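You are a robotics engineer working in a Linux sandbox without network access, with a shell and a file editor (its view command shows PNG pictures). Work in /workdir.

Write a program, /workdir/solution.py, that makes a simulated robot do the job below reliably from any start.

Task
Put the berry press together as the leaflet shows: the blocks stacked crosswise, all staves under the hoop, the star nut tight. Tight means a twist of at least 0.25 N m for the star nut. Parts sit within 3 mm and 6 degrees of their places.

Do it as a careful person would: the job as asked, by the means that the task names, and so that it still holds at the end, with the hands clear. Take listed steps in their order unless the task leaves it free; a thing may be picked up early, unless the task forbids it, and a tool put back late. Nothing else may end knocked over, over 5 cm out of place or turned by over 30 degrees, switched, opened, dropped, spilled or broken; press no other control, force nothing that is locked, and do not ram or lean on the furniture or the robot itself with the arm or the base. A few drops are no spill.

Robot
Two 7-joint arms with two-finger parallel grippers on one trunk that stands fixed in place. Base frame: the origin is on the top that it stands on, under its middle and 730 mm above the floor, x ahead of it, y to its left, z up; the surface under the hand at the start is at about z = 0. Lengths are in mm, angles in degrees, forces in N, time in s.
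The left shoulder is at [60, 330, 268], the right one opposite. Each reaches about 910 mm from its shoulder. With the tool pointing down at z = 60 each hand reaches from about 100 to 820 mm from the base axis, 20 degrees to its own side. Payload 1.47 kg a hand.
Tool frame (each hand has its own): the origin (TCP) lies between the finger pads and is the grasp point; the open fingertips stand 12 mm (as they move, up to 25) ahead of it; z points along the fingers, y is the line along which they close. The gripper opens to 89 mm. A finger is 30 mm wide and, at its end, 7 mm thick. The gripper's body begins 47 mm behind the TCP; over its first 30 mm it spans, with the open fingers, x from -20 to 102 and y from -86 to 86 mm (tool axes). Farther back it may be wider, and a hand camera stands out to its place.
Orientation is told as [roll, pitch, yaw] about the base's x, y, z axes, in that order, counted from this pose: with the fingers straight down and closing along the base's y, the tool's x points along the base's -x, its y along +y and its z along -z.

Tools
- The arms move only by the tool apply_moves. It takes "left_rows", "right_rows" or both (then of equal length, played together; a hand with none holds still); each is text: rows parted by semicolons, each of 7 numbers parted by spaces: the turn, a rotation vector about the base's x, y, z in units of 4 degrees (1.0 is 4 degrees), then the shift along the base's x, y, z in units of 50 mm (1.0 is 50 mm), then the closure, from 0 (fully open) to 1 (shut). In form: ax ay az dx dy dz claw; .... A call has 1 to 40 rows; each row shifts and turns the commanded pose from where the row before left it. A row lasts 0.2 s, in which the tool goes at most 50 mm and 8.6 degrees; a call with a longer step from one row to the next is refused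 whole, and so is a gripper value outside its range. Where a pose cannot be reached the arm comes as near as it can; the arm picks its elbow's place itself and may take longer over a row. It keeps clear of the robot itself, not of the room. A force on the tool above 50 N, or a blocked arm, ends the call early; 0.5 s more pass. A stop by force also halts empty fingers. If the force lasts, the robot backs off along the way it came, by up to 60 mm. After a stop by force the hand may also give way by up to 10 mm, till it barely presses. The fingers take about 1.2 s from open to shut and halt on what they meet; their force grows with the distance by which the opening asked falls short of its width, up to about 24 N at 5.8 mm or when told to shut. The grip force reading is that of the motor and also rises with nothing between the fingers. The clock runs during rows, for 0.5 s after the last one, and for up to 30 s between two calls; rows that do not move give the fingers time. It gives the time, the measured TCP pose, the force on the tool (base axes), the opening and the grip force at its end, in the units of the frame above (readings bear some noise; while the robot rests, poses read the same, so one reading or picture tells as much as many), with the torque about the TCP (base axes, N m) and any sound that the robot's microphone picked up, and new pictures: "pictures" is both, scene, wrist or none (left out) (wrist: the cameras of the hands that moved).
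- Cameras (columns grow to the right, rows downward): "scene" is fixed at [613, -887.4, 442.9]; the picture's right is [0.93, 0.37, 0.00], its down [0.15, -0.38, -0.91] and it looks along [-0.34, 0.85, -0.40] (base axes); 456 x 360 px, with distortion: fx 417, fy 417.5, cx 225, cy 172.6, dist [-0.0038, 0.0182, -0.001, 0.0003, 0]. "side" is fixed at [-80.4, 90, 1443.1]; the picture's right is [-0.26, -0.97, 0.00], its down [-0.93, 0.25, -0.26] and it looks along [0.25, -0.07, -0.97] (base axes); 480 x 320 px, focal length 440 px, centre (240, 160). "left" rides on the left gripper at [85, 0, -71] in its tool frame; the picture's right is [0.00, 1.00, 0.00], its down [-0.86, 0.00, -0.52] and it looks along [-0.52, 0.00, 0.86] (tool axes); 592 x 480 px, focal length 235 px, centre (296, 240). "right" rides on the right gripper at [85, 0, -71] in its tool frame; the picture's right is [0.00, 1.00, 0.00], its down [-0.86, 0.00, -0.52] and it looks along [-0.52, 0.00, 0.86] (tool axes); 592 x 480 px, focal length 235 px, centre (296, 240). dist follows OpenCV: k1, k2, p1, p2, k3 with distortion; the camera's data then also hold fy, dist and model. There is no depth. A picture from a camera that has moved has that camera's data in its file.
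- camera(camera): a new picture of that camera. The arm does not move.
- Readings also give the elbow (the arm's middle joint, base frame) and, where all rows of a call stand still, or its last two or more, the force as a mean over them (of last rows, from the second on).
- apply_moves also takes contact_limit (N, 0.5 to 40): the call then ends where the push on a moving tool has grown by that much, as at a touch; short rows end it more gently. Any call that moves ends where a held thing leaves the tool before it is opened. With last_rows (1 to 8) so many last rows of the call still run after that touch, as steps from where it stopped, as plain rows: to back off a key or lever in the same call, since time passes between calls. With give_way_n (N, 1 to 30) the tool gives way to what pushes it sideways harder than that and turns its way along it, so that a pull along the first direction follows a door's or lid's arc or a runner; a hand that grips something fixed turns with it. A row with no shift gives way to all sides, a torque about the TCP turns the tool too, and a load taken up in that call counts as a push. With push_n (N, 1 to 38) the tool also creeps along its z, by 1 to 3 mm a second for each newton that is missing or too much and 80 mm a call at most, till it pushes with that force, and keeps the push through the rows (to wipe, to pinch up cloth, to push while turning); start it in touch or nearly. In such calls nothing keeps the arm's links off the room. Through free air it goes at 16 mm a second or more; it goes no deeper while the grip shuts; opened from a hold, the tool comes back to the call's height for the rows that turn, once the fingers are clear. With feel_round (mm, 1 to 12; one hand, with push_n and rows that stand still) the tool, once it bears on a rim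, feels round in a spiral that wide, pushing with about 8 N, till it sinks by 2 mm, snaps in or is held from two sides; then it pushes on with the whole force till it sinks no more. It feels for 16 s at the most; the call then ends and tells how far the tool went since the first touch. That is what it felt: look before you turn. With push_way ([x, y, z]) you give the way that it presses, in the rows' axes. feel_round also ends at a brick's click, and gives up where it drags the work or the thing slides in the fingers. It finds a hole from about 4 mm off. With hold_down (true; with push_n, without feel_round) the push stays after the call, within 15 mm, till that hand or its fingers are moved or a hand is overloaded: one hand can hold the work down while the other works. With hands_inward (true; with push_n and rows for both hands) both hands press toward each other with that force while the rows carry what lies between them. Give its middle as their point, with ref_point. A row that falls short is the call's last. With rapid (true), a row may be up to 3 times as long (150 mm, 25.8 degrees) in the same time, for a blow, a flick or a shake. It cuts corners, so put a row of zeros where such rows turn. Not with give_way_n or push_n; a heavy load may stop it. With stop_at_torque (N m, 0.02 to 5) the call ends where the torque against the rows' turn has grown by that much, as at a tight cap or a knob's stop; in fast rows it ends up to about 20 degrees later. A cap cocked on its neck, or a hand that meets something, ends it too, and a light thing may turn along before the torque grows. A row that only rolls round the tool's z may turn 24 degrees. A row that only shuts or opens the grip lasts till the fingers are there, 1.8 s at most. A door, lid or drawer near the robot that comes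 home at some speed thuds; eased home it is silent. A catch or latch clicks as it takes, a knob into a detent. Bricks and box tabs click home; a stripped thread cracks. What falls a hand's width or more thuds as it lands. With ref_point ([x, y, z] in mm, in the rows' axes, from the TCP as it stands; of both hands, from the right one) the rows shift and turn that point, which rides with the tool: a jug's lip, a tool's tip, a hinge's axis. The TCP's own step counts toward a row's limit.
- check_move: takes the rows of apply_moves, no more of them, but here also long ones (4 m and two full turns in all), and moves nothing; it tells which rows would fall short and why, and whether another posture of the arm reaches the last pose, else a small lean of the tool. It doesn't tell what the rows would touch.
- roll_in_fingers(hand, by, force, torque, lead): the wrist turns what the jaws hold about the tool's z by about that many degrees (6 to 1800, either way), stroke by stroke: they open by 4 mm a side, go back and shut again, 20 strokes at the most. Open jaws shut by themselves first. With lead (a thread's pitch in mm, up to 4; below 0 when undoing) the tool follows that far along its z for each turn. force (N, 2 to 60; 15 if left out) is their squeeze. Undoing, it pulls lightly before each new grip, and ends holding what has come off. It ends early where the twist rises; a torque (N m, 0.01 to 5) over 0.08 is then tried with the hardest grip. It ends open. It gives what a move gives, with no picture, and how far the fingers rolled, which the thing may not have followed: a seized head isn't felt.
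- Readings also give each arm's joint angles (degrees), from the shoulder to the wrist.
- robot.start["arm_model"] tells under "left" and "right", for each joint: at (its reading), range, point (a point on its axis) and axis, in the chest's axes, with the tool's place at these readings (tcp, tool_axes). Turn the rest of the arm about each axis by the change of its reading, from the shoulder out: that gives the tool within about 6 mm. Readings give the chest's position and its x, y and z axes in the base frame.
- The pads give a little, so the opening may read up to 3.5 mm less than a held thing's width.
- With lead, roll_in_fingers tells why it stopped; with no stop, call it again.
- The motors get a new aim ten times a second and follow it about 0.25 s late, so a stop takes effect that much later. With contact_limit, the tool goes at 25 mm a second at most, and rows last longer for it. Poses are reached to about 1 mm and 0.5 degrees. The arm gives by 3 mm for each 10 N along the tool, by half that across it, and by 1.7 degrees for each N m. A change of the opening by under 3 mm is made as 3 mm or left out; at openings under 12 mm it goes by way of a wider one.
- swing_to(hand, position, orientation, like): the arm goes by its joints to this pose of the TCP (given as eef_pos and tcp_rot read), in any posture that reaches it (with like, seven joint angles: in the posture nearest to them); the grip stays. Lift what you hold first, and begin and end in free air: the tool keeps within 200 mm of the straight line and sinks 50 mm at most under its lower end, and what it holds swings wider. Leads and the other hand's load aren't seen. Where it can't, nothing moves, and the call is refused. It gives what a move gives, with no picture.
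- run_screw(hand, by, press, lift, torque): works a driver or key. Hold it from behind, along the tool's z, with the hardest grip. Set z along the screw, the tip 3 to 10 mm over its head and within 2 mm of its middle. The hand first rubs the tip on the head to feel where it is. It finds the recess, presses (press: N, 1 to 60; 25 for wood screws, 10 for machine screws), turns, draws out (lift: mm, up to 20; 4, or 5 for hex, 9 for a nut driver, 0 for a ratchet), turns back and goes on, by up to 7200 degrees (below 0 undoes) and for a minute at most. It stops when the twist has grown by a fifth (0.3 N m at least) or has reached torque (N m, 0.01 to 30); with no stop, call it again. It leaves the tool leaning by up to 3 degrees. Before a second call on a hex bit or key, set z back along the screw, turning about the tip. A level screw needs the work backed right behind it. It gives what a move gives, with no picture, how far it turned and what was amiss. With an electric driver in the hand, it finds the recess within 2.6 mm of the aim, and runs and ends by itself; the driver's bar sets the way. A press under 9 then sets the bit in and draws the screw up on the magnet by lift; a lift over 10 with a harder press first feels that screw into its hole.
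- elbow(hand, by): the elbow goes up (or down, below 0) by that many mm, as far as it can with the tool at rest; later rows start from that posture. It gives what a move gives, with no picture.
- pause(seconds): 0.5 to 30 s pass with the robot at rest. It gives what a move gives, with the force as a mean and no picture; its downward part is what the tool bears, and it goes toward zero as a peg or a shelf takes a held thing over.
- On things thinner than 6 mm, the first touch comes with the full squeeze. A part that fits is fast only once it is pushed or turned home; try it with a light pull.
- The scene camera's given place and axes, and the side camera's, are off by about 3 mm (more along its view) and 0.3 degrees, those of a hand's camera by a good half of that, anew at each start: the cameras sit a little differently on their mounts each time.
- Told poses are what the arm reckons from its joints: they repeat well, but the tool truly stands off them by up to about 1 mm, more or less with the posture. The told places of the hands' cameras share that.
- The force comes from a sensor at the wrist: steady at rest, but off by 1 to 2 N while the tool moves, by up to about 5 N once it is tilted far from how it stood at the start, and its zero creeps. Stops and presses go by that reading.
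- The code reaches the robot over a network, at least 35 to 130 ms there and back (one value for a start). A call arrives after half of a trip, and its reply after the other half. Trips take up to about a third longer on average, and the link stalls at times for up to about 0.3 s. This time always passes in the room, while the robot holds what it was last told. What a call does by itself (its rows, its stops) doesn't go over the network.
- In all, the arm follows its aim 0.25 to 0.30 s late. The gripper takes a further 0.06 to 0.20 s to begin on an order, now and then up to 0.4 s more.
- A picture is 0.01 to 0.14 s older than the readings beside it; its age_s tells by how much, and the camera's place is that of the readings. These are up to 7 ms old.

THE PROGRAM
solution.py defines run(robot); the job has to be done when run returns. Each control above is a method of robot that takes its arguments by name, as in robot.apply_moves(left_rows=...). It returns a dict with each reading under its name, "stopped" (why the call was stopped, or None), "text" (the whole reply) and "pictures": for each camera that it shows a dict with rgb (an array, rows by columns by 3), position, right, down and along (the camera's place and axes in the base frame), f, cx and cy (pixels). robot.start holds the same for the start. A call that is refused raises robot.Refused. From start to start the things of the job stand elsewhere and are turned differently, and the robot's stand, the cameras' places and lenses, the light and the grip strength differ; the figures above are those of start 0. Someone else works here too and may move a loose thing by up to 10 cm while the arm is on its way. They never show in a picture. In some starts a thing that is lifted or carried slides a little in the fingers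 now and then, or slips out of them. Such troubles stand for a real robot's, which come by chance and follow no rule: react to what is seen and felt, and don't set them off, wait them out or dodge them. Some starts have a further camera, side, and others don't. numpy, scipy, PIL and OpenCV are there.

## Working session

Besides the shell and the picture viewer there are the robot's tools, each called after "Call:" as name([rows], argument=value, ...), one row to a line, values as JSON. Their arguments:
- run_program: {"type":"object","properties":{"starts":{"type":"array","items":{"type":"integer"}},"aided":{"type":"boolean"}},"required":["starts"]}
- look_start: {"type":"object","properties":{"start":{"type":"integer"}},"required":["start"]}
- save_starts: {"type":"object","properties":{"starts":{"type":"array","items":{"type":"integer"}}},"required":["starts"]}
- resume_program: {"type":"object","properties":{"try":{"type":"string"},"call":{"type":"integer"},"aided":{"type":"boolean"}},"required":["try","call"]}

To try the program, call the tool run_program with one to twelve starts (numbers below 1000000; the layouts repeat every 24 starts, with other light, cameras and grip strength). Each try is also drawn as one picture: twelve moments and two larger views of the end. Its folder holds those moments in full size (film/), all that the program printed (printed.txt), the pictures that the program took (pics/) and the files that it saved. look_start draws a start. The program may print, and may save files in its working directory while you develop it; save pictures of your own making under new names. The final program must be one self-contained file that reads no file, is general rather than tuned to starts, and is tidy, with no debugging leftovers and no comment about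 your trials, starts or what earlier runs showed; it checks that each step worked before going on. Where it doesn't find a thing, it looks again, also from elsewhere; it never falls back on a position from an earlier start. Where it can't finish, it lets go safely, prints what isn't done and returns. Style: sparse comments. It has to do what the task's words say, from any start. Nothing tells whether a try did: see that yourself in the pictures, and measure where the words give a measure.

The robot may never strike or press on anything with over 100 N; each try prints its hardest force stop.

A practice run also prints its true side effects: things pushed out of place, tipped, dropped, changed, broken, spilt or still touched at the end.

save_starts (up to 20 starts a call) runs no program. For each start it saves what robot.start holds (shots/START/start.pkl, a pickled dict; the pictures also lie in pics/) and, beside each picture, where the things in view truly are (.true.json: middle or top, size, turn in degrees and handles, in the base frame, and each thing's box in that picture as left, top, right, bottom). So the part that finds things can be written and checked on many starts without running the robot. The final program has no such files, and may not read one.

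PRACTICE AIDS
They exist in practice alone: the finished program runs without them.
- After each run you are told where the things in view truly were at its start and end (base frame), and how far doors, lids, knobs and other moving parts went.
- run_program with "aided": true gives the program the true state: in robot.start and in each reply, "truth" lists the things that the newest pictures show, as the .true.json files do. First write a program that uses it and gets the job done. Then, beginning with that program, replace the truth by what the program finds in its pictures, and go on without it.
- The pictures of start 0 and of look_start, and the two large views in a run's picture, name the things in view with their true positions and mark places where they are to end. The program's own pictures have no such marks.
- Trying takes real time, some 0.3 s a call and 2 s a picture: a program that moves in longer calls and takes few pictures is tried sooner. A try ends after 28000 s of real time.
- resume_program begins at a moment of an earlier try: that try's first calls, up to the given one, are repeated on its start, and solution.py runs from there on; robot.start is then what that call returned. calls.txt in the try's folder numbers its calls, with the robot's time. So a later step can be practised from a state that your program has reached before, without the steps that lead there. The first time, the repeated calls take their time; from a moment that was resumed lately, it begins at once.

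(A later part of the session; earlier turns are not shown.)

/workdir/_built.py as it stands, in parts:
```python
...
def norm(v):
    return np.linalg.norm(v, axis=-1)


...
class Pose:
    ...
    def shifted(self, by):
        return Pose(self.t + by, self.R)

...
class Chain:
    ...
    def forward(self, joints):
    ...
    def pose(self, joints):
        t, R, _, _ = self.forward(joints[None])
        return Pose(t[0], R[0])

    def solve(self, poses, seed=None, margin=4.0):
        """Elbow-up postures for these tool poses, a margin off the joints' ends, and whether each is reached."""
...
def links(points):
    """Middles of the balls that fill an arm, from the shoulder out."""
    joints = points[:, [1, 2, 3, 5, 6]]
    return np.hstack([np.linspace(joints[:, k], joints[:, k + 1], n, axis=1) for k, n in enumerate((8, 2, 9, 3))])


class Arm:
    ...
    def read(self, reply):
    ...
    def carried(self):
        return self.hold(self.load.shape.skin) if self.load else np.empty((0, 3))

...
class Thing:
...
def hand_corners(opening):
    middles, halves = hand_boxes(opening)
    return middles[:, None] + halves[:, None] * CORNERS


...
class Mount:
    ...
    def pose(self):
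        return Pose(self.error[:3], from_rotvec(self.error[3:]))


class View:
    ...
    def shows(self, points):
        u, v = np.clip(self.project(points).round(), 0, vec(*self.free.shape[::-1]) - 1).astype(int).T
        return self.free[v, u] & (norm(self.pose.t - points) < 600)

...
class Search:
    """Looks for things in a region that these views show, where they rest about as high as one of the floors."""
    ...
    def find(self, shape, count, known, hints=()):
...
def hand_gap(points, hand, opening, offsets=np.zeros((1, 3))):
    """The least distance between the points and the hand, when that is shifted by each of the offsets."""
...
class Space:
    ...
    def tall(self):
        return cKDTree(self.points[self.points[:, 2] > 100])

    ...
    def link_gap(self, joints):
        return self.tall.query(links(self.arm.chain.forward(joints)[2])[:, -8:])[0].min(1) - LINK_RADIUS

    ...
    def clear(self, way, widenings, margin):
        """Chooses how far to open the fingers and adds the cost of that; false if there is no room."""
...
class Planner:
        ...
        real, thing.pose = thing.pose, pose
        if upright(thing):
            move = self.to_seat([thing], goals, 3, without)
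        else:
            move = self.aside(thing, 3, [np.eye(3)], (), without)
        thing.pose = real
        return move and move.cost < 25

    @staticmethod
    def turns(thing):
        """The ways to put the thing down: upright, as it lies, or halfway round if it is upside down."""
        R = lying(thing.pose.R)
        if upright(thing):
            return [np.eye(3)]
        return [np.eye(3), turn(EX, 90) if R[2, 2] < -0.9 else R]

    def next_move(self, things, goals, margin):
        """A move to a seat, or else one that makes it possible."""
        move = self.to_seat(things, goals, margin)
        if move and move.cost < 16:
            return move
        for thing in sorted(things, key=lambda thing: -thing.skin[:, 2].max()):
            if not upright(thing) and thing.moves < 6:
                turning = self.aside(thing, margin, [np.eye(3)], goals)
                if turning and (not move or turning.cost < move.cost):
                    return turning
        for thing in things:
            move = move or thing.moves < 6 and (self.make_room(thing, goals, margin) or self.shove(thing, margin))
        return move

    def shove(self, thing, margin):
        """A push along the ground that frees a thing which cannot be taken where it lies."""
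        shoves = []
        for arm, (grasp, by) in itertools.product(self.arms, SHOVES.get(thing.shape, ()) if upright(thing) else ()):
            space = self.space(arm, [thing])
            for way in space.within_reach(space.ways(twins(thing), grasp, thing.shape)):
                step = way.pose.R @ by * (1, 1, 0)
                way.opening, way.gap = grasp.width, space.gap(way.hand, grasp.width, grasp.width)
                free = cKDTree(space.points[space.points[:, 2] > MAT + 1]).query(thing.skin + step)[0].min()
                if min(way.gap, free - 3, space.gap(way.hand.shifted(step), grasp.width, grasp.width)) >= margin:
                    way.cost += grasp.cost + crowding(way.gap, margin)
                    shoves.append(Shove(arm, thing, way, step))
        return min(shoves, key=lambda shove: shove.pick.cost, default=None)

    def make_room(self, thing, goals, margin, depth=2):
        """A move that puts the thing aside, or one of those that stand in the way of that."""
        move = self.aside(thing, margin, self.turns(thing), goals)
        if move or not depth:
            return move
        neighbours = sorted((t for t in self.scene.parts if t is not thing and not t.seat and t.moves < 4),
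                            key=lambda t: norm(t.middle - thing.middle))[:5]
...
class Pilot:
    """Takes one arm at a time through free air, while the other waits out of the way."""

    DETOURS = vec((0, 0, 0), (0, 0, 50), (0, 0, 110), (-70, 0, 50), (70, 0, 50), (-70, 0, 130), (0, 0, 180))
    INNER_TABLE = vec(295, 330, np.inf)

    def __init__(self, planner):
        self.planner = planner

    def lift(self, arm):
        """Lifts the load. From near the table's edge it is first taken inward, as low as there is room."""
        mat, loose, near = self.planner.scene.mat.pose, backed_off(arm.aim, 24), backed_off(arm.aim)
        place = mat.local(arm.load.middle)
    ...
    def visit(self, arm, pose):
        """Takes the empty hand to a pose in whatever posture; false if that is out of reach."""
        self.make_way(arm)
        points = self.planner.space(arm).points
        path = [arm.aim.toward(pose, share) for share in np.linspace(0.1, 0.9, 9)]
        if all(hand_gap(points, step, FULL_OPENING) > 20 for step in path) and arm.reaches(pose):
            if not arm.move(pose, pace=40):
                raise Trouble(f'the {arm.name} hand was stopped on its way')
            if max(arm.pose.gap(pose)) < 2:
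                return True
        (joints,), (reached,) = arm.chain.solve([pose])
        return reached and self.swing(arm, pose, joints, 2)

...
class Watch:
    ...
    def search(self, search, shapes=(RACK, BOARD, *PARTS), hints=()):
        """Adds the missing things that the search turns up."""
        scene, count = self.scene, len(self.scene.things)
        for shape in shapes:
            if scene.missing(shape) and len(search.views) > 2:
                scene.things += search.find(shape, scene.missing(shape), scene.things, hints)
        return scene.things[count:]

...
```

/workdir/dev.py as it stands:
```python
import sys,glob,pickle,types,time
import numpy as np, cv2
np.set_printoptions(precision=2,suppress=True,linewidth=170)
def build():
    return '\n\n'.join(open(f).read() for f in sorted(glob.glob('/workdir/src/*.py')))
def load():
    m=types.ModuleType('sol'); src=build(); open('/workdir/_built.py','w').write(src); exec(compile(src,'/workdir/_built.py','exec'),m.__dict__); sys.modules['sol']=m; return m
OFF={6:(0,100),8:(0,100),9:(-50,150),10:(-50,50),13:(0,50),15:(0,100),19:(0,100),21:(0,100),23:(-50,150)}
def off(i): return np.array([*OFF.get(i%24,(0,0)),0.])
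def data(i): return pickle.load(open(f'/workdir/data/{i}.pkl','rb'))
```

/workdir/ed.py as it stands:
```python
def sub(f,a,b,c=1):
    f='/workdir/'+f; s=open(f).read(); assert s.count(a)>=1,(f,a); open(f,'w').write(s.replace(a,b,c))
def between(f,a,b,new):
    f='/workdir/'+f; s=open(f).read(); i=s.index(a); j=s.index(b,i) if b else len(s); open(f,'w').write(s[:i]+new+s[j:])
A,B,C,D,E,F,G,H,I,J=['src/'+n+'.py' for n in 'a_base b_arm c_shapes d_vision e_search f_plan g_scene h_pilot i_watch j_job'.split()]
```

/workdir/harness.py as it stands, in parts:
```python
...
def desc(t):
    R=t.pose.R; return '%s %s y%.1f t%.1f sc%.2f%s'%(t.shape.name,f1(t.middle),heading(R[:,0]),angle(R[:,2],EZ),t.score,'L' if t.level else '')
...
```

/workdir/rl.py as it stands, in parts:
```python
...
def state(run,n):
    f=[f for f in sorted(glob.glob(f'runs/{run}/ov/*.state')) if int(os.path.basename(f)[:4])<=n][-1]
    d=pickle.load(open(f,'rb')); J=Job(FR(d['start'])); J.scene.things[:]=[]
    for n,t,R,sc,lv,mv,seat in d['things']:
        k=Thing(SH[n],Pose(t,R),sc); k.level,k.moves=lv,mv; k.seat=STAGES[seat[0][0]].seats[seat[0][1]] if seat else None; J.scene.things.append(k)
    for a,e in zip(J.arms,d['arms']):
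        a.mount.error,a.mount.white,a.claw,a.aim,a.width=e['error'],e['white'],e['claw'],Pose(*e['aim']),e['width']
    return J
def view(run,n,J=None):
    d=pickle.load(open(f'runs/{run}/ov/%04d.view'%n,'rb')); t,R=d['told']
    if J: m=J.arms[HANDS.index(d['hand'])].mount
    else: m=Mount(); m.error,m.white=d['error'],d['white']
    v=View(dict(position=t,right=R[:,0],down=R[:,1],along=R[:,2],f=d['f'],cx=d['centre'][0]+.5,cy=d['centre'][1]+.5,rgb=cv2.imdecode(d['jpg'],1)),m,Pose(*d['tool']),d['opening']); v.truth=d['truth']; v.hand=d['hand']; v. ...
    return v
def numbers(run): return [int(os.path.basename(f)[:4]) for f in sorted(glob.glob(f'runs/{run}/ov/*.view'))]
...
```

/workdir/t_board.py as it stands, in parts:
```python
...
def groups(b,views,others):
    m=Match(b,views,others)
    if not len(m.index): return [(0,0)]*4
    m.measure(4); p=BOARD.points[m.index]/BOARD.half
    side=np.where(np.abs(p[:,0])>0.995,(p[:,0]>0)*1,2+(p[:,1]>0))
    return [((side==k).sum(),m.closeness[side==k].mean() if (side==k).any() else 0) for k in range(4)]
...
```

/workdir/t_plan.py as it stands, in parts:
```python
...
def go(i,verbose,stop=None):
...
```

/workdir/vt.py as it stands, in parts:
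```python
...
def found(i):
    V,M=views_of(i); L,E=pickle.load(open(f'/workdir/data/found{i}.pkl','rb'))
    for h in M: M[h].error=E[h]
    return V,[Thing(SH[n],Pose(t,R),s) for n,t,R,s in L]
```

```bash
cd /workdir && cat > /tmp/t154c.py <<'E'
import sys; sys.path.insert(0,'/workdir')
from t_board import *
run='055_start154'
J=state(run,104); b=J.scene.all(BOARD)[0]
for n in numbers(run):
    if n>215 or n<45: continue
    v=view(run,n,J); t=Thing(BOARD,b.pose)
    if v.shows(b.pose(BOARD.points)).sum()<20: continue
    fit(t,[v],J.scene.things,NUDGED,(3,2,2)); g=groups(t,[v],J.scene.things)
    print(n,v.hand,v.tool.t.round(),' '.join('%d:%.2f'%k for k in g),'%.2f'%t.score)
E
python3 /tmp/t154c.py; ./lg 055_start154 76 112 all | cut -c1-170
```

```text
45 right [323. -45. 189.] 0:0.00 0:0.00 18:0.99 0:0.00 0.54
48 right [263. -56. 199.] 12:0.99 3:0.99 22:0.98 0:0.00 0.70
51 right [288. -23. 197.] 4:0.99 0:0.00 28:0.91 0:0.00 0.63
55 right [280. -51. 192.] 0:0.00 0:0.00 20:0.99 0:0.00 0.57
58 right [275. -51. 281.] 5:0.98 6:0.98 28:0.98 0:0.00 0.71
62 left [337.  -8. 285.] 0:0.00 0:0.00 22:0.99 0:0.00 0.59
66 left [323.  -6. 189.] 0:0.00 4:0.99 15:0.98 0:0.00 0.55
69 left [263.   4. 199.] 0:0.00 5:0.97 25:0.99 0:0.00 0.66
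72 left [288. -28. 196.] 0:0.00 1:0.98 20:0.95 0:0.00 0.56
76 left [280.  -0. 193.] 3:0.99 0:0.00 30:0.95 0:0.00 0.65
79 left [276.   0. 280.] 2:0.99 4:0.98 31:0.97 0:0.00 0.69
82 left [567. 411. 230.] 28:0.51 0:0.00 18:0.98 0:0.00 0.52
85 left [567. 272. 231.] 15:0.98 0:0.00 30:0.98 0:0.00 0.74
88 left [566. 131. 230.] 7:0.99 3:0.96 35:0.97 0:0.00 0.73
92 right [ 567. -411.  231.] 0:0.00 27:0.51 12:0.89 0:0.00 0.45
95 right [ 567. -270.  230.] 0:0.00 15:0.58 23:0.98 0:0.00 0.59
100 right [ 567. -130.  229.] 3:0.95 11:0.11 34:0.35 0:0.00 0.25
105 left [290. 183. 202.] 0:0.00 0:0.00 27:0.37 0:0.00 0.24
113 left [294. -17. 202.] 0:0.00 0:0.00 12:0.44 0:0.00 0.19
115 left [293. -16. 174.] 0:0.00 0:0.00 10:0.48 0:0.00 0.19
122 left [294. -16. 120.] 0:0.00 0:0.00 10:0.36 0:0.00 0.14
128 left [339. 282. 201.] 4:0.09 0:0.00 9:0.14 0:0.00 0.06
136 left [315. -53. 201.] 4:0.36 0:0.00 31:0.41 0:0.00 0.28
138 left [315. -54.  97.] 0:0.00 0:0.00 18:0.45 0:0.00 0.25
143 left [314. -54. 125.] 0:0.00 0:0.00 19:0.43 0:0.00 0.24
170 left [468. 130. 243.] 11:0.11 7:0.06 35:0.40 0:0.00 0.23
173 left [469. 269. 242.] 33:0.29 0:0.00 33:0.42 0:0.00 0.29
176 left [469. 409. 242.] 3:0.06 0:0.00 22:0.44 0:0.00 0.25
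179 left [567. 409. 229.] 28:0.10 0:0.00 19:0.31 0:0.00 0.14
182 left [567. 270. 228.] 27:0.15 0:0.00 30:0.34 0:0.00 0.20
185 left [568. 130. 229.] 7:0.11 4:0.04 35:0.35 0:0.00 0.22
198 right [ 468. -130.  243.] 9:0.30 10:0.26 33:0.44 0:0.00 0.30
201 right [ 468. -269.  243.] 0:0.00 17:0.18 27:0.55 0:0.00 0.30
204 right [ 468. -409.  244.] 0:0.00 20:0.09 14:0.51 0:0.00 0.18
207 right [ 566. -410.  230.] 0:0.00 28:0.11 11:0.33 0:0.00 0.12
210 right [ 566. -270.  230.] 0:0.00 16:0.18 24:0.34 0:0.00 0.20
213 right [ 566. -130.  229.] 3:0.93 11:0.09 34:0.35 0:0.00 0.25
  78    90  123       . apply l (276.2 0.1 280.3) (-0.2 3.1 -60.0) F (0.2 -0.6 0.1) op 88.7 j7 -175 
  81    96  139       . apply l (567.0 411.1 230.1) (0.2 25.1 0.1) F (0.1 -0.5 0.0) op 88.7 j7 -164 
  84    98  141       . apply l (567.2 271.5 230.6) (0.5 25.0 0.1) F (-0.4 0.1 0.0) op 88.7 j7 -149 
  87   100  144       . apply l (566.5 130.7 230.4) (0.4 25.0 0.1) F (0.1 0.1 -0.1) op 88.7 j7 -138 
  89   105  148       . swing l (269.6 469.8 349.8) (0.1 0.0 -79.8) F (-0.4 0.0 0.1) op 88.7 j7 66 
  91   108  152       . apply r (566.6 -410.7 231.0) (0.1 25.0 0.2) F (-0.2 -0.9 0.4) op 88.7 j7 175 
  94   110  155       . apply r (566.6 -269.5 230.4) (0.1 25.0 0.2) F (0.3 -0.9 0.4) op 88.7 j7 175 
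  97   112  158       . apply r (566.4 -129.8 231.8) (-0.1 24.9 -0.1) F (0.0 -1.6 1.2) op 88.7 j7 176 
  98   117  170       . swing r (561.5 -155.7 241.2) (0.4 -32.0 175.6) F (0.2 -1.6 0.5) op 88.7 j7 9 
  99   121  176       . swing r (566.9 -130.2 228.7) (0.0 25.2 -0.1) F (-0.1 -0.8 0.5) op 88.7 j7 -162 
 100   121  293 SURVEY  ['(1.7 -1.6 1.2 0.5 0.4 -1.1)', '(1.1 0.5 2.7 -0.7 -1.0 0.1)'] missing []
 100   121  293      base (277.4 -24.8 75.7) y0.0 t0.0 sc0.70 
 100   121  293      leaflet (624.0 19.4 135.8) y-93.8 t60.3 sc0.69 
 100   121  293      mat (294.5 -24.7 7.9) y0.1 t0.0 sc0.79 
 100   121  293      rack (419.1 243.3 17.7) y90.0 t0.0 sc0.86L 
 100   121  293      rack (419.8 -292.5 17.7) y90.0 t0.0 sc0.88L 
 100   121  293      hoop (294.9 -349.7 16.9) y-0.0 t0.0 sc0.91L 
 100   121  293      strainer (285.4 174.6 17.4) y0.0 t0.0 sc0.80L 
 100   121  293      thrust disc (339.7 -194.7 12.8) y-0.0 t0.0 sc0.85L 
 100   121  293      half plate (340.2 310.3 15.8) y-89.9 t0.0 sc0.80L 
 100   121  293      half plate (231.0 359.2 16.0) y76.1 t0.0 sc0.75L 
 100   121  293      block (91.5 -74.7 11.0) y118.8 t90.0 sc0.80L 
 100   121  293      block (146.5 258.3 21.0) y23.7 t0.0 sc0.75L 
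 100   121  293      block (97.9 50.0 16.9) y11.7 t173.8 sc0.73 
 100   121  293      block (-27.5 -240.1 13.0) y139.4 t0.0 sc0.68L 
 100   121  293      stave (532.0 -362.7 5.8) y74.0 t90.0 sc0.77L 
 100   121  293      stave (440.7 -112.7 57.9) y-69.2 t180.0 sc0.70L 
 100   121  293      stave (372.2 140.0 58.0) y31.6 t0.0 sc0.67L 
 100   121  293      stave (423.4 84.1 58.0) y173.5 t0.0 sc0.68L 
 100   121  293      stave (491.9 276.2 49.9) y-116.3 t0.0 sc0.65L 
 100   121  293      stave (427.9 -435.2 57.9) y174.5 t0.0 sc0.66L 
 100   121  293      stave (476.2 360.6 50.0) y36.2 t180.0 sc0.64L 
 100   121  293      stave (475.1 409.3 50.0) y89.1 t0.0 sc0.68L 
 100   121  293      stave (420.0 -346.3 58.0) y-89.3 t0.0 sc0.63L 
 100   121  293      stave (507.9 -177.9 26.6) y-98.7 t115.7 sc0.60 
 100   121  293      star nut (251.6 -180.7 31.6) y23.2 t0.0 sc0.59L 
 100   121  293 PLAN strainer 0.1s strainer (285.4 174.6 17.4) y0.0 t0.0 sc0.80L left final to (289.5 -24.8 40.2) gap 20.0 5.5 cost 4.4 0.0 4.0 w 21 op 43 33 tilt 29 29
 101   156  322       . swing r (269.6 -470.4 349.4) (0.1 -0.3 80.0) F (-0.6 -0.1 0.3) op 88.7 j7 66 
 102   158  324       . apply l (269.6 470.0 350.0) (0.1 0.0 -80.0) F (-0.4 -0.4 0.1) op 43.2 j7 66 
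 103   162  329       . swing l (289.9 183.2 202.0) (0.0 29.8 60.2) F (-0.2 0.0 -0.5) op 43.2 j7 -120 
 106   168  335       . apply l (289.5 183.8 91.5) (0.1 29.9 60.4) F (-0.1 -0.1 0.1) op 43.2 j7 -133 
 107   168  336    refine strainer (285.5 173.9 17.5) y60.0 t0.0 sc0.76L moved (0.1 -0.7 0.1) 0.0  
 108   171  340       . apply l (290.1 182.5 41.8) (0.0 29.8 60.3) F (0.1 0.2 -0.1) op 43.2 j7 -142 
 109   172  347       . apply l (290.2 182.6 41.9) (0.0 29.8 60.3) F (0.3 0.2 0.0) op 20.7 j7 -142 
 110   175  354       . apply l (289.8 182.9 202.4) (0.0 29.8 60.3) F (-0.2 0.1 -1.4) op 20.7 j7 -120 
 111   177  357       . swing l (293.9 -16.6 202.1) (0.0 29.7 60.1) F (0.2 -0.5 -1.9) op 20.4 j7 -100 
```

```bash
cd /workdir && sed -n 96,101p runs/055_start154/calls.txt | cut -c1-400; cat > /tmp/t154d.py <<'E'
import sys; sys.path.insert(0,'/workdir')
from t_board import *
run='055_start154'
J=state(run,104); b=J.scene.all(BOARD)[0]; arm=J.arms[1]
ns=numbers(run)
views=[view(run,n,J) for n in ns if 155<n<=213]
S=Search(views,TABLE); nb=S.find(BOARD,1,[t for t in J.scene.things if t is not b])
print(desc(b)); print([desc(t) for t in nb])
for t in nb: fit(t,views,spans=(12,10,8,6,4,3,2,2)); print(desc(t), t.pose(BOARD.half*(1,-1,1)), b.pose(BOARD.half*(1,-1,1)))
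print(J.arms[1].joints)
E
python3 /tmp/t154d.py; grep -n "def \|^class " harness.py | head -60
```

```text
96 110.2 s check_move
97 111.6 s apply_moves
98 116.8 s swing_to
99 121.0 s swing_to
100 121.1 s camera
101 156.3 s swing_to
leaflet     [624.   19.4 135.8] yaw  -93.8 tilt  60.3 sc 0.69
['leaflet     [619.4 104.2 135.8] yaw  -89.4 tilt  59.8 sc 0.83']
leaflet     [619.4 104.2 135.9] yaw  -89.4 tilt  59.8 sc 0.82 [ 543.15 -107.12    5.89] [ 533.   -184.58    3.66]
[  40.8  -12.6   -2.1  115.5   -0.5   77.2 -141.2]
10:def log(*a): print('%4d %5.0f %4.0f'%(ST['n'],ST['t'],time.time()-T0),*a,file=LOG,flush=True)
12:def f1(v): return '('+' '.join('%.1f'%x for x in np.ravel(v))+')'
13:def desc(t):
15:def err(t):
21:class Proxy:
22:    def __init__(s,r): s.r=r; s.start=r.start; s.Refused=r.Refused
23:    def __getattr__(s,name):
25:        def call(**k):
42:def overlay(view,tag,things=None):
51:def dump(tag):
56:def wrap(cls,name,before=None,after=None):
58:    def g(*a,**k):
67:def a_look(c,v,arm):
71:def a_survey(c,r,w,*a,**k):
77:def a_gone(c,r,w,things,views,*a):
80:def a_refine(c,r,w,t,views):
85:def a_press(c,r,w,views): log('   press moved',f1(w.scene.press.pose.t-c.t),'%.2f'%c.gap(w.scene.press.pose)[1],r if isinstance(r,Exception) else f1(np.r_[r.t,rotvec(r.R)]))
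87:def a_load(c,r,w,arm,view):
91:def a_plan(c,m,j,st):
97:def a_lower(c,r,j,arm,target,stage): log('  LOWER',r or '','calls',ST['n']-c[0],'height %.1f'%(arm.load.pose.t[2]-target.t[2]),'side',f1((arm.aim.t-c[1])[:2]))
99:def a_check(c,r,j,arm,t,seat):
102:class Abort(Exception): pass
103:def b_step(j,st):
109:def b_roll(*a,**k):
117:def init2(s,r): init(s,r); ST['job']=s
120:def restore(J,d):
131:def main(robot,state=None):
142:def inject(plan,seed=0):
147:    def line_up(j,arm,way,stage):
159:def inject_pick(plan,seed=0):
164:    def put(j,arm,way):
176:def inject_way(plan,seed=0):
182:    def put(j,arm,way):
```

```bash
cd /workdir && cat > /tmp/t154e.py <<'E'
import sys; sys.path.insert(0,'/workdir')
from t_board import *
run='055_start154'
J=state(run,104); b=J.scene.all(BOARD)[0]; arm=J.arms[1]
def P(t,rpy): return Pose(t,Rotation.from_euler('xyz',rpy,degrees=True).as_matrix()@DOWN)
ps=[P((566.4,-129.8,231.8),(-0.1,24.9,-0.1)),P((561.5,-155.7,241.2),(0.4,-32,175.6)),P((566.9,-130.2,228.7),(0,25.2,-0.1))]
qs=[]
for p,j7 in zip(ps,(176,9,-162)):
    q=arm.chain.solve([p])[0][0]; q[6]=j7; q,ok=arm.chain.solve([p],q,0); qs.append(q[0]); print(q.round(),ok)
pts=b.skin
for a,c in zip(qs,qs[1:]):
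    print([round(float(hand_gap(pts,arm.chain.pose(q),89))) for q in np.linspace(a,c,25)])
    print([round(float(cKDTree(pts).query(arm.chain.pose(q)(hand_corners(89).reshape(-1,3)))[0].min())) for q in np.linspace(a,c,25)])
print('links',cKDTree(pts).query(links(arm.chain.forward(np.array(qs))[2]))[0].min(1))
E
python3 /tmp/t154e.py; cat runs/055_start154/printed.txt | head; ls runs/055_start154/film
```

```text
[[ 51.  59. -76.  57.  55. 121. 175.]] [ True]
[[ 15.  43.  -1.  52.  11. 115.  20.]] [ True]
[[  17.   39.    1.   61.    7.  104. -162.]] [ True]
[30, 29, 25, 21, 19, 13, 8, 3, -6, -7, -7, -8, -5, -8, -8, -7, -2, 0, 6, 9, 0, -10, -10, -11, -13]
[36, 30, 25, 21, 19, 15, 9, 6, 5, 6, 3, 6, 3, 5, 5, 5, 7, 2, 6, 12, 8, 4, 2, 5, 7]
[-13, -12, -9, -7, -4, 0, 7, 14, 9, 6, 5, 4, 4, 4, 4, 6, 9, 14, 20, 28, 30, 30, 30, 30, 30]
[7, 7, 6, 2, 7, 2, 7, 14, 9, 6, 5, 4, 5, 4, 4, 6, 9, 14, 20, 28, 32, 31, 31, 32, 33]
links [114.81 109.32 111.23]
Stopped: no headway with the staves.
Not done: staves, hoop, star nut, tightening the star nut
00_0s.png
01_80s.png
02_212s.png
03_339s.png
04_687s.png
05_1048s.png
06_1441s.png
07_1973s.png
08_2699s.png
09_3149s.png
10_3699s.png
11_4240s.png
```

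```bash
cd /workdir; cat t_routes.py; cat par.sh; sed -n 20,41p harness.py
```

```text
import glob,re,sys,collections,numpy as np
OFF={6:(0,100),8:(0,100),15:(0,100),19:(0,100),21:(0,100),9:(-50,150),23:(-50,150),10:(-50,50),13:(0,50)}
tot=collections.Counter()
for f in sorted(glob.glob('runs/*/log.txt')):
    r=f.split('/')[1]
    if int(r[:3])<int(sys.argv[1]): continue
    s=int(r.split('start')[1]); ox,oy=OFF.get(s%24,(0,0))
    L=open(f).read().split('\n'); cur=None
    for l in L:
        if ' PLAN ' in l and 'failed' not in l: cur=dict(plan=l,sw=[],ref=0)
        elif cur is None: continue
        elif ' refine ' in l: cur['ref']=1
        elif '. swing' in l and cur['ref']:
            p=list(map(float,re.search(r'swing . \(([^)]*)\)',l).group(1).split())); cur['sw'].append(p)
        elif '  load ' in l or 'TROUBLE' in l:
            if cur['sw']:
                tot[len(cur['sw'])]+=1
                v=np.array(cur['sw'][:-1]).reshape(-1,3)
                if len(v):
                    home=any(abs(abs(p[1])-470)<2 and abs(p[0]-270)<2 for p in v); tot['home']+=home
                    if int(r[:3])>=int(sys.argv[2]): print(r,cur['plan'][:5],re.sub(r' y-?[\d.]+ t[\d.]+ sc\S+','',cur['plan'][16:]).split(' gap')[0][5:],'HOME' if home else '',v.round().astype(int).tolist())
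            cur=None
print(tot)
export OMP_NUM_THREADS=1 OPENBLAS_NUM_THREADS=1
p=$1; shift; a=(); b=(); k=0
for x in "$@"; do if (( k%2 )); then b+=($x); else a+=($x); fi; k=$((k+1)); done
python $p ${a[@]} > v/o1.txt 2>&1 & python $p ${b[@]} > v/o2.txt 2>&1; wait; cat v/o1.txt v/o2.txt
    return 'ERR%s true y%s t%s'%(f1(e),k['yaw'],k['tilt'])
class Proxy:
    def __init__(s,r): s.r=r; s.start=r.start; s.Refused=r.Refused
    def __getattr__(s,name):
        f=getattr(s.r,name)
        def call(**k):
            t=time.time(); ST['n']+=1
            try: r=f(**k)
            except s.r.Refused as e:
                log('   REFUSED',name,str(e)[:200]); raise
            ST['rt']+=time.time()-t; ST['t']=r.get('time',ST['t'])
            if name=='camera': ST['truth']=r.get('truth',[])
            hand=k.get('hand') or k.get('camera') or ('left' if 'left_rows' in k else 'right')
            if name=='check_move':
                if 'every row is in reach' not in r['text']: log('   CHECK',r['text'][:300])
            elif name!='camera':
                log('      .',name[:5],hand[0],f1(r[hand+'_eef_pos']),f1(r[hand+'_tcp_rot']),'F',f1(r[hand+'_wrist_force']),'op',r[hand+'_opening'],'j7 %.0f'%r[hand+'_joint angles'][6],(r.get('stopped') or '').replace('the force on the tool changed by as much as was asked','TOUCH').split('; the commanded')[0][:160])
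                snd=[v for kk,v in r.items() if 'sound' in kk or 'heard' in kk]
                if snd: log('   SOUND',snd)
            return r
        return call
COL={'stave':(0,255,0),'block':(255,255,0),'base':(0,255,255)}
```

```bash
cd /workdir && cat > t_vias.py <<'E'
from rl import *
import sys,re
def P(t,rpy): return Pose(t,Rotation.from_euler('xyz',rpy,degrees=True).as_matrix()@DOWN)
tot=0
for run in sys.argv[1:]:
    fs=sorted(glob.glob(f'runs/{run}/ov/*.state'))
    if not fs: continue
    J=state(run,int(os.path.basename(fs[0])[:4])); pts={t.shape.name:t.skin for t in J.scene.things if t.shape in (BOARD,STAND)}
    for l in open(f'runs/{run}/log.txt'):
        m=re.search(r'\. (swing|apply) . \(([^)]*)\) \(([^)]*)\).* op ([\d.]+)',l)
        if m:
            p=P(*[list(map(float,m.group(k).split())) for k in (2,3)]); tot+=1
            if p.t[2]<150 or 230<p.t[0]<430: continue
            for nm,s in pts.items():
                g=hand_gap(s,p,float(m.group(4)))
                if g<12: print(run,nm,'%.0f'%g,l[:90].strip())
print(tot)
E
./par.sh t_vias.py $(cd runs; ls -d 05[0-5]_start*) | cut -c1-150 | head -60
```

```text
050_start123 stand 10 569   829  970       . swing l (83.6 218.6 199.7) (0.4 44.9 -33.6) F (-0.4 -0.3 0.2) op 4
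051_start90 stand 12 600   814  889       . apply r (169.0 -274.5 206.7) (-1.2 38.1 8.1) F (-0.3 -0.2 0.9) op
054_start124 leaflet 5 559  1007 1567       . swing l (622.8 81.4 243.7) (5.2 -14.0 129.8) F (0.1 -0.2 1.7) op 5
054_start126 stand -11 184   308  490       . swing r (45.8 -126.2 246.0) (-0.6 -22.4 -56.1) F (-0.2 -0.1 -0.6)
055_start116 stand 8 238   389  744       . swing r (172.5 -386.3 207.5) (10.8 35.3 -40.2) F (-0.6 0.3 0.1) op
055_start116 stand 7 245   402  762       . apply r (171.2 -386.9 208.3) (10.8 35.3 -39.8) F (-0.8 0.1 -0.9) o
055_start161 stand 11 322   554  972       . swing r (147.3 -407.3 198.7) (6.0 41.6 -55.9) F (0.2 0.1 -0.3) op
055_start161 stand 11 329   568  995       . apply r (147.5 -406.7 199.9) (5.8 41.7 -56.5) F (0.0 -0.2 -0.9) op
055_start178 stand 9 597   855 1390       . swing r (0.3 -143.4 293.6) (-0.2 -22.8 -69.0) F (-1.0 0.6 0.0) op
17770
050_start84 leaflet 1 99   129  103       . swing r (563.0 -272.8 216.4) (0.2 -27.3 179.6) F (0.3 0.6 0.3) op
050_start86 stand 10 327   515  708       . swing l (166.3 273.1 200.7) (5.1 36.9 -26.8) F (-0.4 -0.4 0.9) op
050_start86 stand 11 334   529  720       . apply l (166.5 273.1 201.5) (5.1 36.9 -27.3) F (-0.4 -0.2 0.4) op
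050_start99 stand 11 311   538  727       . swing l (84.6 218.3 199.8) (-0.3 45.0 -34.4) F (1.7 1.4 0.9) op 43
051_start96 stand 12 340   540  640       . apply r (168.8 -275.8 206.9) (0.4 38.0 -5.1) F (0.1 -0.3 -0.8) op
052_start110 stand 9 233   407  511       . swing l (165.4 272.3 201.0) (5.8 36.2 -26.4) F (0.5 -0.3 -0.2) op
052_start110 stand 8 240   420  523       . apply l (165.0 271.9 201.0) (5.9 36.1 -26.7) F (0.7 -0.4 -0.8) op
054_start117 leaflet 8 583   954 1321       . apply r (618.3 -285.9 199.1) (-0.2 -30.1 -153.7) F (-0.8 -0.5 -0.8
054_start130 stand 9 712  1014 1298       . swing r (0.3 -143.0 293.6) (-0.1 -22.7 -68.9) F (0.4 -0.1 -0.4) op
055_start150 stand -11 205   354  646       . swing r (45.8 -126.3 246.9) (-0.3 -22.3 -56.3) F (1.3 0.5 -0.1) op
055_start154 leaflet -13 98   117  170       . swing r (561.5 -155.7 241.2) (0.4 -32.0 175.6) F (0.2 -1.6 0.5) op
055_start154 stand 9 596   924 1517       . swing r (-0.8 -142.7 293.1) (0.2 -22.5 -68.4) F (-0.6 0.3 -0.2) op
20215
```

```bash
cd /workdir && ./par.sh t_plan.py $(seq 0 23) > /tmp/plan_before.txt 2>&1; grep -o "^[0-9]* \|swings [0-9]*\|NOWAY[^]]*\|HUB [A-Za-z]*\|FAIL" /tmp/plan_before.txt | tr '\n' ' '
```

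```text
0  swings 65 2  swings 68 4  swings 73 HUB True 6  swings 83 HUB True 8  swings 69 10  swings 81 HUB True 12  swings 60 14  swings 64 16  swings 83 HUB True 18  swings 75 20  swings 60 22  swings 74 NOWAY put no clear way back for the left arm HUB False HUB True 1  swings 63 3  swings 71 5  swings 66 7  swings 65 9  swings 68 HUB True 11  swings 63 13  swings 67 15  swings 65 17  swings 70 19  swings 66 21  swings 72 HUB True 23  swings 71 HUB True 
```

```bash
cd /workdir && python3 - <<'E'
from ed import *
sub(H,"""    DETOURS = vec((0, 0, 0), (0, 0, 50), (0, 0, 110), (-70, 0, 50), (70, 0, 50), (-70, 0, 130), (0, 0, 180))
""","""    DETOURS = vec((0, 0, 0), (0, 0, 50), (0, 0, 110), (-70, 0, 50), (70, 0, 50), (-70, 0, 130), (0, 0, 180),
                  (-140, 0, 50), (140, 0, 50))
    ROOM = vec(28, 20, CRUISE - 15)[:, None]
""")
sub(H,"""            if max(arm.pose.gap(pose)) < 2:
                return True
        (joints,)""","""            if max(arm.pose.gap(pose)) < 5:
                return True
        (joints,)""")
s=open(H).read()
k=s.index("    @staticmethod\n    def clearance")
s=s[:k]+'''    @staticmethod
    def gaps(space, joints):
        """The room round the hand, round the links and under the hand in each posture, and the hand's points."""
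        arm = space.arm
        t, R, _, _ = arm.chain.forward(joints)
        skin = np.r_[hand_corners(arm.opening).reshape(-1, 3), arm.carried[::15]] @ R.transpose(0, 2, 1) + t[:, None]
        room = space.tall.query(skin, distance_upper_bound=80)[0].min(1)
        for k in np.flatnonzero(room < 80):
            room[k] = min(room[k], hand_gap(space.tall.data, Pose(t[k], R[k]), arm.opening))
        return np.array([np.minimum(room, 30), space.link_gap(joints), skin[..., 2].min(1)]), skin

    def clearance(self, space, start, end, slack=0.0):
        """The room to spare when the joints turn evenly from one posture to the other; less is asked near the ends."""
        gaps, skin = self.gaps(space, np.linspace(start, end, 4 + int(np.abs(end - start).max() / 4)))
        travel = norm(skin[:, None] - skin[[0, -1]]).max(2)
        near_ends = (gaps[:, None, [0, -1]] - 4 + travel / 12).min(2)
        return (gaps - np.minimum(near_ends, self.ROOM - slack)).min()

    def swing(self, arm, pose, joints, depth=3):
        """Goes there by the joints, with detours where needed; false if no way is found."""
        if max(arm.pose.gap(pose)) < 2:
            return True
        space = self.planner.space(arm, [arm.load], SELF_GAP - 18)
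        if self.clearance(space, arm.joints, joints, 0 if depth else 15) >= 0 and arm.swing(pose, joints):
            return True
        middle = (arm.joints + joints) / 2
        poses = [arm.chain.pose(middle).shifted(by) for by in self.DETOURS]
        postures, reached = arm.chain.solve(poses, middle)
        usable = reached & (self.gaps(space, postures)[0] > self.ROOM - 5).all(0)
        if not depth or not usable.any():
            return False
        k = max(np.flatnonzero(usable), key=lambda k: min(
            self.clearance(space, arm.joints, postures[k]), self.clearance(space, postures[k], joints), 0))
        return self.swing(arm, poses[k], postures[k], depth - 1) and self.swing(arm, pose, joints, depth - 1)
'''
open(H,'w').write(s)
E
./par.sh t_plan.py $(seq 0 23) > /tmp/plan_after.txt 2>&1; grep -o "^[0-9]* \|swings [0-9]*\|NOWAY[^]]*\|HUB [A-Za-z]*\|FAIL" /tmp/plan_after.txt | tr '\n' ' '; grep "^22" /tmp/plan_after.txt
```

```text
0  swings 65 2  swings 68 4  swings 66 NOWAY put no clear way back for the right arm HUB False 6  swings 84 HUB True 8  swings 69 10  swings 82 HUB True 12  swings 60 14  swings 64 16  swings 83 HUB True 18  swings 75 20  swings 60 22  swings 72 NOWAY put no clear way back for the left arm HUB False 1  swings 63 3  swings 71 5  swings 66 7  swings 65 9  swings 69 HUB True 11  swings 63 13  swings 67 15  swings 65 17  swings 70 19  swings 66 21  swings 72 HUB True 23  swings 69 NOWAY put no clear way back for the right arm HUB False 22 9s (fly 2) moves 26 swings 72  stL7 haR9 haL9 blL6 blR15 blR41* blR1 blL20*[NOWAY put no clear way back for the left arm][HUB False] blL9 thR1 stL0 stR0 stR0 stL1 stR1[in 22 at 57] stR9[in 67 at 31] stL12* stL1 stL21* stR1 stR18*[in 72 at 23] stR1 stL17* stL1[in 20 at 32] hoR11 NL1
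```

```bash
cd /workdir && cat > /tmp/tp_via.py <<'E'
import sys,os; sys.path.insert(0,'/workdir')
import t_plan
from t_plan import *
sw=Pilot.swing; L=[]
def swing(p,arm,pose,joints,depth=3):
    q0=arm.joints; k=len(L); L.append('')
    r=sw(p,arm,pose,joints,depth)
    space=p.planner.space(arm,[arm.load],SELF_GAP-18); mid=(q0+joints)/2
    poses=[arm.chain.pose(mid).shifted(by) for by in p.DETOURS]; Q,ok=arm.chain.solve(poses,mid)
    L[k]='  '*(3-depth)+'%s %s %s->%s %s ends %s'%(arm.name,r,arm.chain.pose(q0).t.round(),pose.t.round(),(joints-q0).round(),p.gaps(space,np.array([q0,joints]))[0].T.round().tolist())
    if not r: L[k]+='\n        vias '+str([(int(o),*g) for o,g in zip(ok,p.gaps(space,Q)[0].T.round().astype(int).tolist())])
    return r
Pilot.swing=swing
fl=t_plan.fly
def fly(J,m):
    L.clear(); s=fl(J,m)
    if 'NOWAY' in s: print(desc(m.thing),s); print('\n'.join(L))
    return s
t_plan.fly=fly
STAGES[4:]=[]
for i in sys.argv[1:]: t_plan.go(int(i),False)
E
python3 /tmp/tp_via.py 4 22 23 | cut -c1-260
```

```text
block       [ 136. -414.   13.] yaw  -87.7 tilt   0.0 sc 0.71 [NOWAY put no clear way back for the right arm][HUB False]
left True [270. 470. 350.]->[270. 470. 350.] [0. 0. 0. 0. 0. 0. 0.] ends [[30.0, 171.0, 337.0], [30.0, 171.0, 337.0]]
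    right True [361. -75. 195.]->[ 137. -441.  197.] [-114.  -14.   -0.   15.   10.   43. -209.] ends [[30.0, 141.0, 172.0], [30.0, 98.0, 169.0]]
      right True [361. -75. 195.]->[ 313. -386.  229.] [ -57.  -10.   -0.    2.    5.   30. -104.] ends [[30.0, 141.0, 172.0], [30.0, 142.0, 195.0]]
      right True [ 313. -386.  229.]->[ 137. -441.  197.] [ -57.   -4.   -0.   14.    5.   12. -105.] ends [[30.0, 142.0, 195.0], [30.0, 98.0, 169.0]]
left True [270. 470. 350.]->[270. 470. 350.] [0. 0. 0. 0. 0. 0. 0.] ends [[30.0, 171.0, 337.0], [30.0, 171.0, 337.0]]
    right False [ 138. -441.  197.]->[252.  96. 197.] [ 219.  -63. -110.  -51.   56.  -19.  -38.] ends [[15.0, 111.0, 168.0], [30.0, 181.0, 168.0]]
        vias [(1, 30, 32, 73), (1, 30, 59, 123), (1, 30, 107, 183), (1, 30, 106, 123), (1, 30, 26, 123), (1, 30, 132, 203), (1, 30, 171, 253), (1, 16, 89, 123), (1, 19, 31, 123)]
      right False [ 138. -441.  197.]->[ 276. -248.  309.] [ 93. -51. -34. -27.  47.   9. -14.] ends [[15.0, 111.0, 168.0], [30.0, 171.0, 253.0]]
        vias [(1, 29, 147, 213), (1, 29, 152, 263), (1, 30, 164, 323), (1, -2, 108, 263), (1, 30, 185, 263), (1, 26, 130, 343), (1, 30, 185, 393), (1, -10, 62, 263), (1, 30, 178, 263)]
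right False [ 138. -441.  197.]->[ 375. -264.  244.] [ 183. -116. -112.   -6.   25.  -44.    0.] ends [[15.0, 111.0, 168.0], [30.0, 134.0, 182.0]]
        vias [(1, 26, 106, 41), (1, 5, 108, 91), (1, 4, 113, 151), (1, -8, 66, 91), (1, 30, 69, 91), (1, -8, 67, 171), (1, 4, 130, 221), (1, -12, 8, 91), (1, 18, 28, 91)]
right False [ 138. -441.  197.]->[ 270. -470.  350.] [ 137. -130. -112.  -15.   25.  -21.  168.] ends [[15.0, 111.0, 168.0], [30.0, 171.0, 288.0]]
        vias [(1, 26, 125, 51), (1, 14, 124, 101), (1, 8, 132, 161), (1, 3, 93, 101), (1, 30, 144, 101), (1, 3, 107, 181), (1, 9, 150, 231), (1, 17, 66, 101), (1, 30, 98, 101)]
4 7s (fly 2) moves 9 swings 27  stL7 haR9 haL14[in 94 at 22] blL8 blL14[in 54 at 31] blR26* blR1 blR19*[NOWAY put no clear way back for the right arm][HUB False] blR2
block       [ 90.9 225.3  12.9] yaw -101.7 tilt   0.0 sc 0.79 [NOWAY put no clear way back for the left arm][HUB False]
right True [361. -75. 195.]->[ 270. -470.  350.] [-74. -32.  -0.  -2.   0.  34.  26.] ends [[30.0, 141.0, 182.0], [30.0, 171.0, 337.0]]
    left True [270. 470. 350.]->[ 85. 198. 197.] [123.  19.   3.  17.  -6.   9. 105.] ends [[30.0, 171.0, 327.0], [30.0, 48.0, 169.0]]
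right True [ 270. -470.  350.]->[ 270. -470.  350.] [0. 0. 0. 0. 0. 0. 0.] ends [[30.0, 171.0, 337.0], [30.0, 171.0, 337.0]]
    left False [ 91. 200. 196.]->[249. 239. 197.] [-170. -132.  114.    1.   -9.  -36. -233.] ends [[7.0, -10.0, 167.0], [30.0, 117.0, 168.0]]
        vias [(1, -4, 66, 9), (1, -5, 89, 59), (1, -6, 89, 119), (1, -12, 27, 59), (1, 10, 57, 59), (1, -12, 27, 139), (1, -6, 89, 189), (1, -34, -22, 59), (1, 30, 19, 59)]
left False [ 91. 200. 196.]->[375. 115. 244.] [-137. -131.  115.  -11.  -30.  -64.    0.] ends [[7.0, -10.0, 167.0], [30.0, 154.0, 182.0]]
        vias [(1, 30, 101, 34), (1, 23, 116, 84), (1, 17, 129, 144), (1, -6, 93, 84), (1, 30, 55, 84), (1, -5, 93, 164), (1, 17, 135, 214), (1, -5, 54, 84), (1, 7, 15, 84)]
left False [ 91. 200. 196.]->[270. 470. 350.] [-205. -158.  115.  -10.  -30.  -39.  -11.] ends [[7.0, -10.0, 167.0], [30.0, 171.0, 288.0]]
        vias [(1, 3, 67, 88), (1, 0, 108, 138), (1, 4, 132, 198), (1, -7, 68, 138), (1, 30, 63, 138), (1, -9, 68, 218), (1, 3, 137, 268), (1, -14, 2, 138), (1, 30, 50, 138)]
22 7s (fly 1) moves 9 swings 27  stL7 haR9 haL9 blL6 blR15 blR41* blR1 blL20*[NOWAY put no clear way back for the left arm][HUB False] blL9
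block       [  19.5 -244.4   12.9] yaw  157.7 tilt   0.0 sc 0.78 [NOWAY put no clear way back for the right arm][HUB False]
left True [276.  75. 197.]->[270. 470. 350.] [-71. -39.   0.   5. -18.   9.  35.] ends [[30.0, 147.0, 178.0], [30.0, 171.0, 337.0]]
    right True [ 270. -470.  350.]->[ -20. -228.  200.] [179.  16.   0.  18.  -9.  10. 103.] ends [[30.0, 171.0, 327.0], [29.0, 99.0, 173.0]]
      right True [ 270. -470.  350.]->[ 188. -175.  367.] [ 89.  10.   0. -10.  -4.  22.  50.] ends [[30.0, 171.0, 327.0], [30.0, 197.0, 333.0]]
      right True [ 188. -175.  367.]->[ -20. -228.  200.] [ 90.   6.  -0.  28.  -4. -12.  53.] ends [[30.0, 197.0, 333.0], [29.0, 99.0, 173.0]]
left True [270. 470. 350.]->[270. 470. 350.] [0. 0. 0. 0. 0. 0. 0.] ends [[30.0, 171.0, 337.0], [30.0, 171.0, 337.0]]
    right False [ -20. -228.  200.]->[316. 297. 200.] [ -56.   63.  -27.  -59.   54.  -52. -250.] ends [[2.0, 95.0, 168.0], [30.0, 148.0, 168.0]]
        vias [(1, -4, 25, 134), (1, 6, 8, 184), (1, -4, -6, 244), (1, 16, 5, 184), (1, -3, 31, 184), (1, -4, -20, 264), (1, -6, -1, 314), (1, 30, 21, 184), (1, 17, 66, 184)]
      right True [ -20. -228.  200.]->[-252.   50.  266.] [ -20.   38.   -5.  -43.   26.  -27. -106.] ends [[2.0, 95.0, 168.0], [30.0, 21.0, 184.0]]
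      right False [-252.   50.  266.]->[316. 297. 200.] [ -37.   25.  -23.  -15.   27.  -25. -144.] ends [[30.0, 21.0, 184.0], [30.0, 148.0, 168.0]]
        vias [(1, -33, -40, 194), (1, -35, -39, 244), (1, -30, -38, 304), (1, -35, -44, 244), (1, -12, 8, 244), (1, -35, -43, 324), (1, -27, -43, 374), (1, -30, -45, 244), (1, -7, 42, 244)]
right False [-252.   50.  266.]->[ 325. -116.  257.] [-52. -31. -28.  29. -26.  -3.   0.] ends [[30.0, 21.0, 184.0], [30.0, 146.0, 182.0]]
        vias [(1, 30, 93, 179), (1, 30, 103, 229), (1, 30, 94, 289), (1, 30, 54, 229), (1, 30, 145, 229), (1, 30, 55, 309), (1, 30, 101, 359), (1, 15, 17, 229), (1, 30, 182, 229)]
  right False [-252.   50.  266.]->[ 96.  81. 259.] [-26. -16. -14.  14. -13.  -2.   0.] ends [[30.0, 21.0, 184.0], [30.0, 93.0, 179.0]]
        vias [(1, -5, -11, 178), (1, -16, -19, 228), (1, -17, -19, 288), (1, -22, -32, 228), (1, 12, 20, 228), (1, -28, -29, 308), (1, -15, -3, 358), (1, -6, -20, 228), (1, 30, 68, 228)]
    right False [-252.   50.  266.]->[ 64. 100. 309.] [-22.  -8. -16.  -1. -10.  13. -14.] ends [[30.0, 21.0, 184.0], [30.0, 68.0, 228.0]]
        vias [(1, -22, -28, 203), (1, -24, -37, 253), (1, -25, -28, 313), (1, -28, -46, 253), (1, -2, 7, 253), (1, -26, -32, 333), (1, -10, -3, 383), (1, -7, -24, 253), (1, 30, 49, 253)]
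      right False [-252.   50.  266.]->[ 44. 105. 335.] [-20.  -5. -17.  -9.  -8.  21. -20.] ends [[30.0, 21.0, 184.0], [30.0, 49.0, 253.0]]
        vias [(1, -23, -39, 217), (1, -22, -39, 267), (1, -28, -33, 327), (1, -25, -40, 267), (1, -14, -3, 267), (1, -21, -29, 347), (1, -12, -3, 397), (1, -8, -26, 267), (1, 25, 38, 267)]
right False [-252.   50.  266.]->[ 270. -470.  350.] [-124.  -49.  -28.   25.  -26.   18.   18.] ends [[30.0, 21.0, 184.0], [30.0, 171.0, 274.0]]
        vias [(1, 30, 189, 238), (1, 30, 214, 288), (1, 30, 245, 348), (1, 30, 200, 288), (1, 30, 233, 288), (1, 30, 244, 368), (1, 30, 283, 418), (1, 30, 189, 288), (1, 30, 259, 288)]
  right False [-252.   50.  266.]->[158. -43. 368.] [-57. -42.  -8.  16.  -5.  20.  20.] ends [[30.0, 21.0, 184.0], [30.0, 189.0, 288.0]]
        vias [(1, 15, 55, 246), (1, 30, 54, 296), (1, 30, 64, 356), (1, 12, 23, 296), (1, 30, 92, 296), (1, 11, 43, 376), (1, 30, 93, 426), (1, -3, 6, 296), (1, 30, 132, 296)]
    right False [-252.   50.  266.]->[ -8.  66. 378.] [-29. -20.  -5.  -1.  -3.  18.  12.] ends [[30.0, 21.0, 184.0], [30.0, 54.0, 296.0]]
        vias [(1, -15, -24, 242), (1, -14, -21, 292), (1, -11, 1, 352), (1, -13, -17, 292), (1, 4, 10, 292), (1, -3, 18, 372), (1, -2, 38, 422), (1, 6, 18, 292), (1, 30, 46, 292)]
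      right False [-252.   50.  266.]->[ 15.  81. 375.] [-23. -11. -12.  -9.  -5.  24.  -7.] ends [[30.0, 21.0, 184.0], [30.0, 46.0, 292.0]]
        vias [(1, -27, -30, 237), (1, -31, -30, 287), (1, -18, -15, 347), (1, -29, -34, 287), (1, -2, -2, 287), (1, -5, -2, 367), (1, -3, 21, 417), (1, -8, -3, 287), (1, 28, 37, 287)]
23 8s (fly 2) moves 10 swings 31  stR7 haL10 haL14*[in 56 at 57] haL14 blR12 blL15 blL21* blL8 blR25*[NOWAY put no clear way back for the right arm][HUB False] blL5
```

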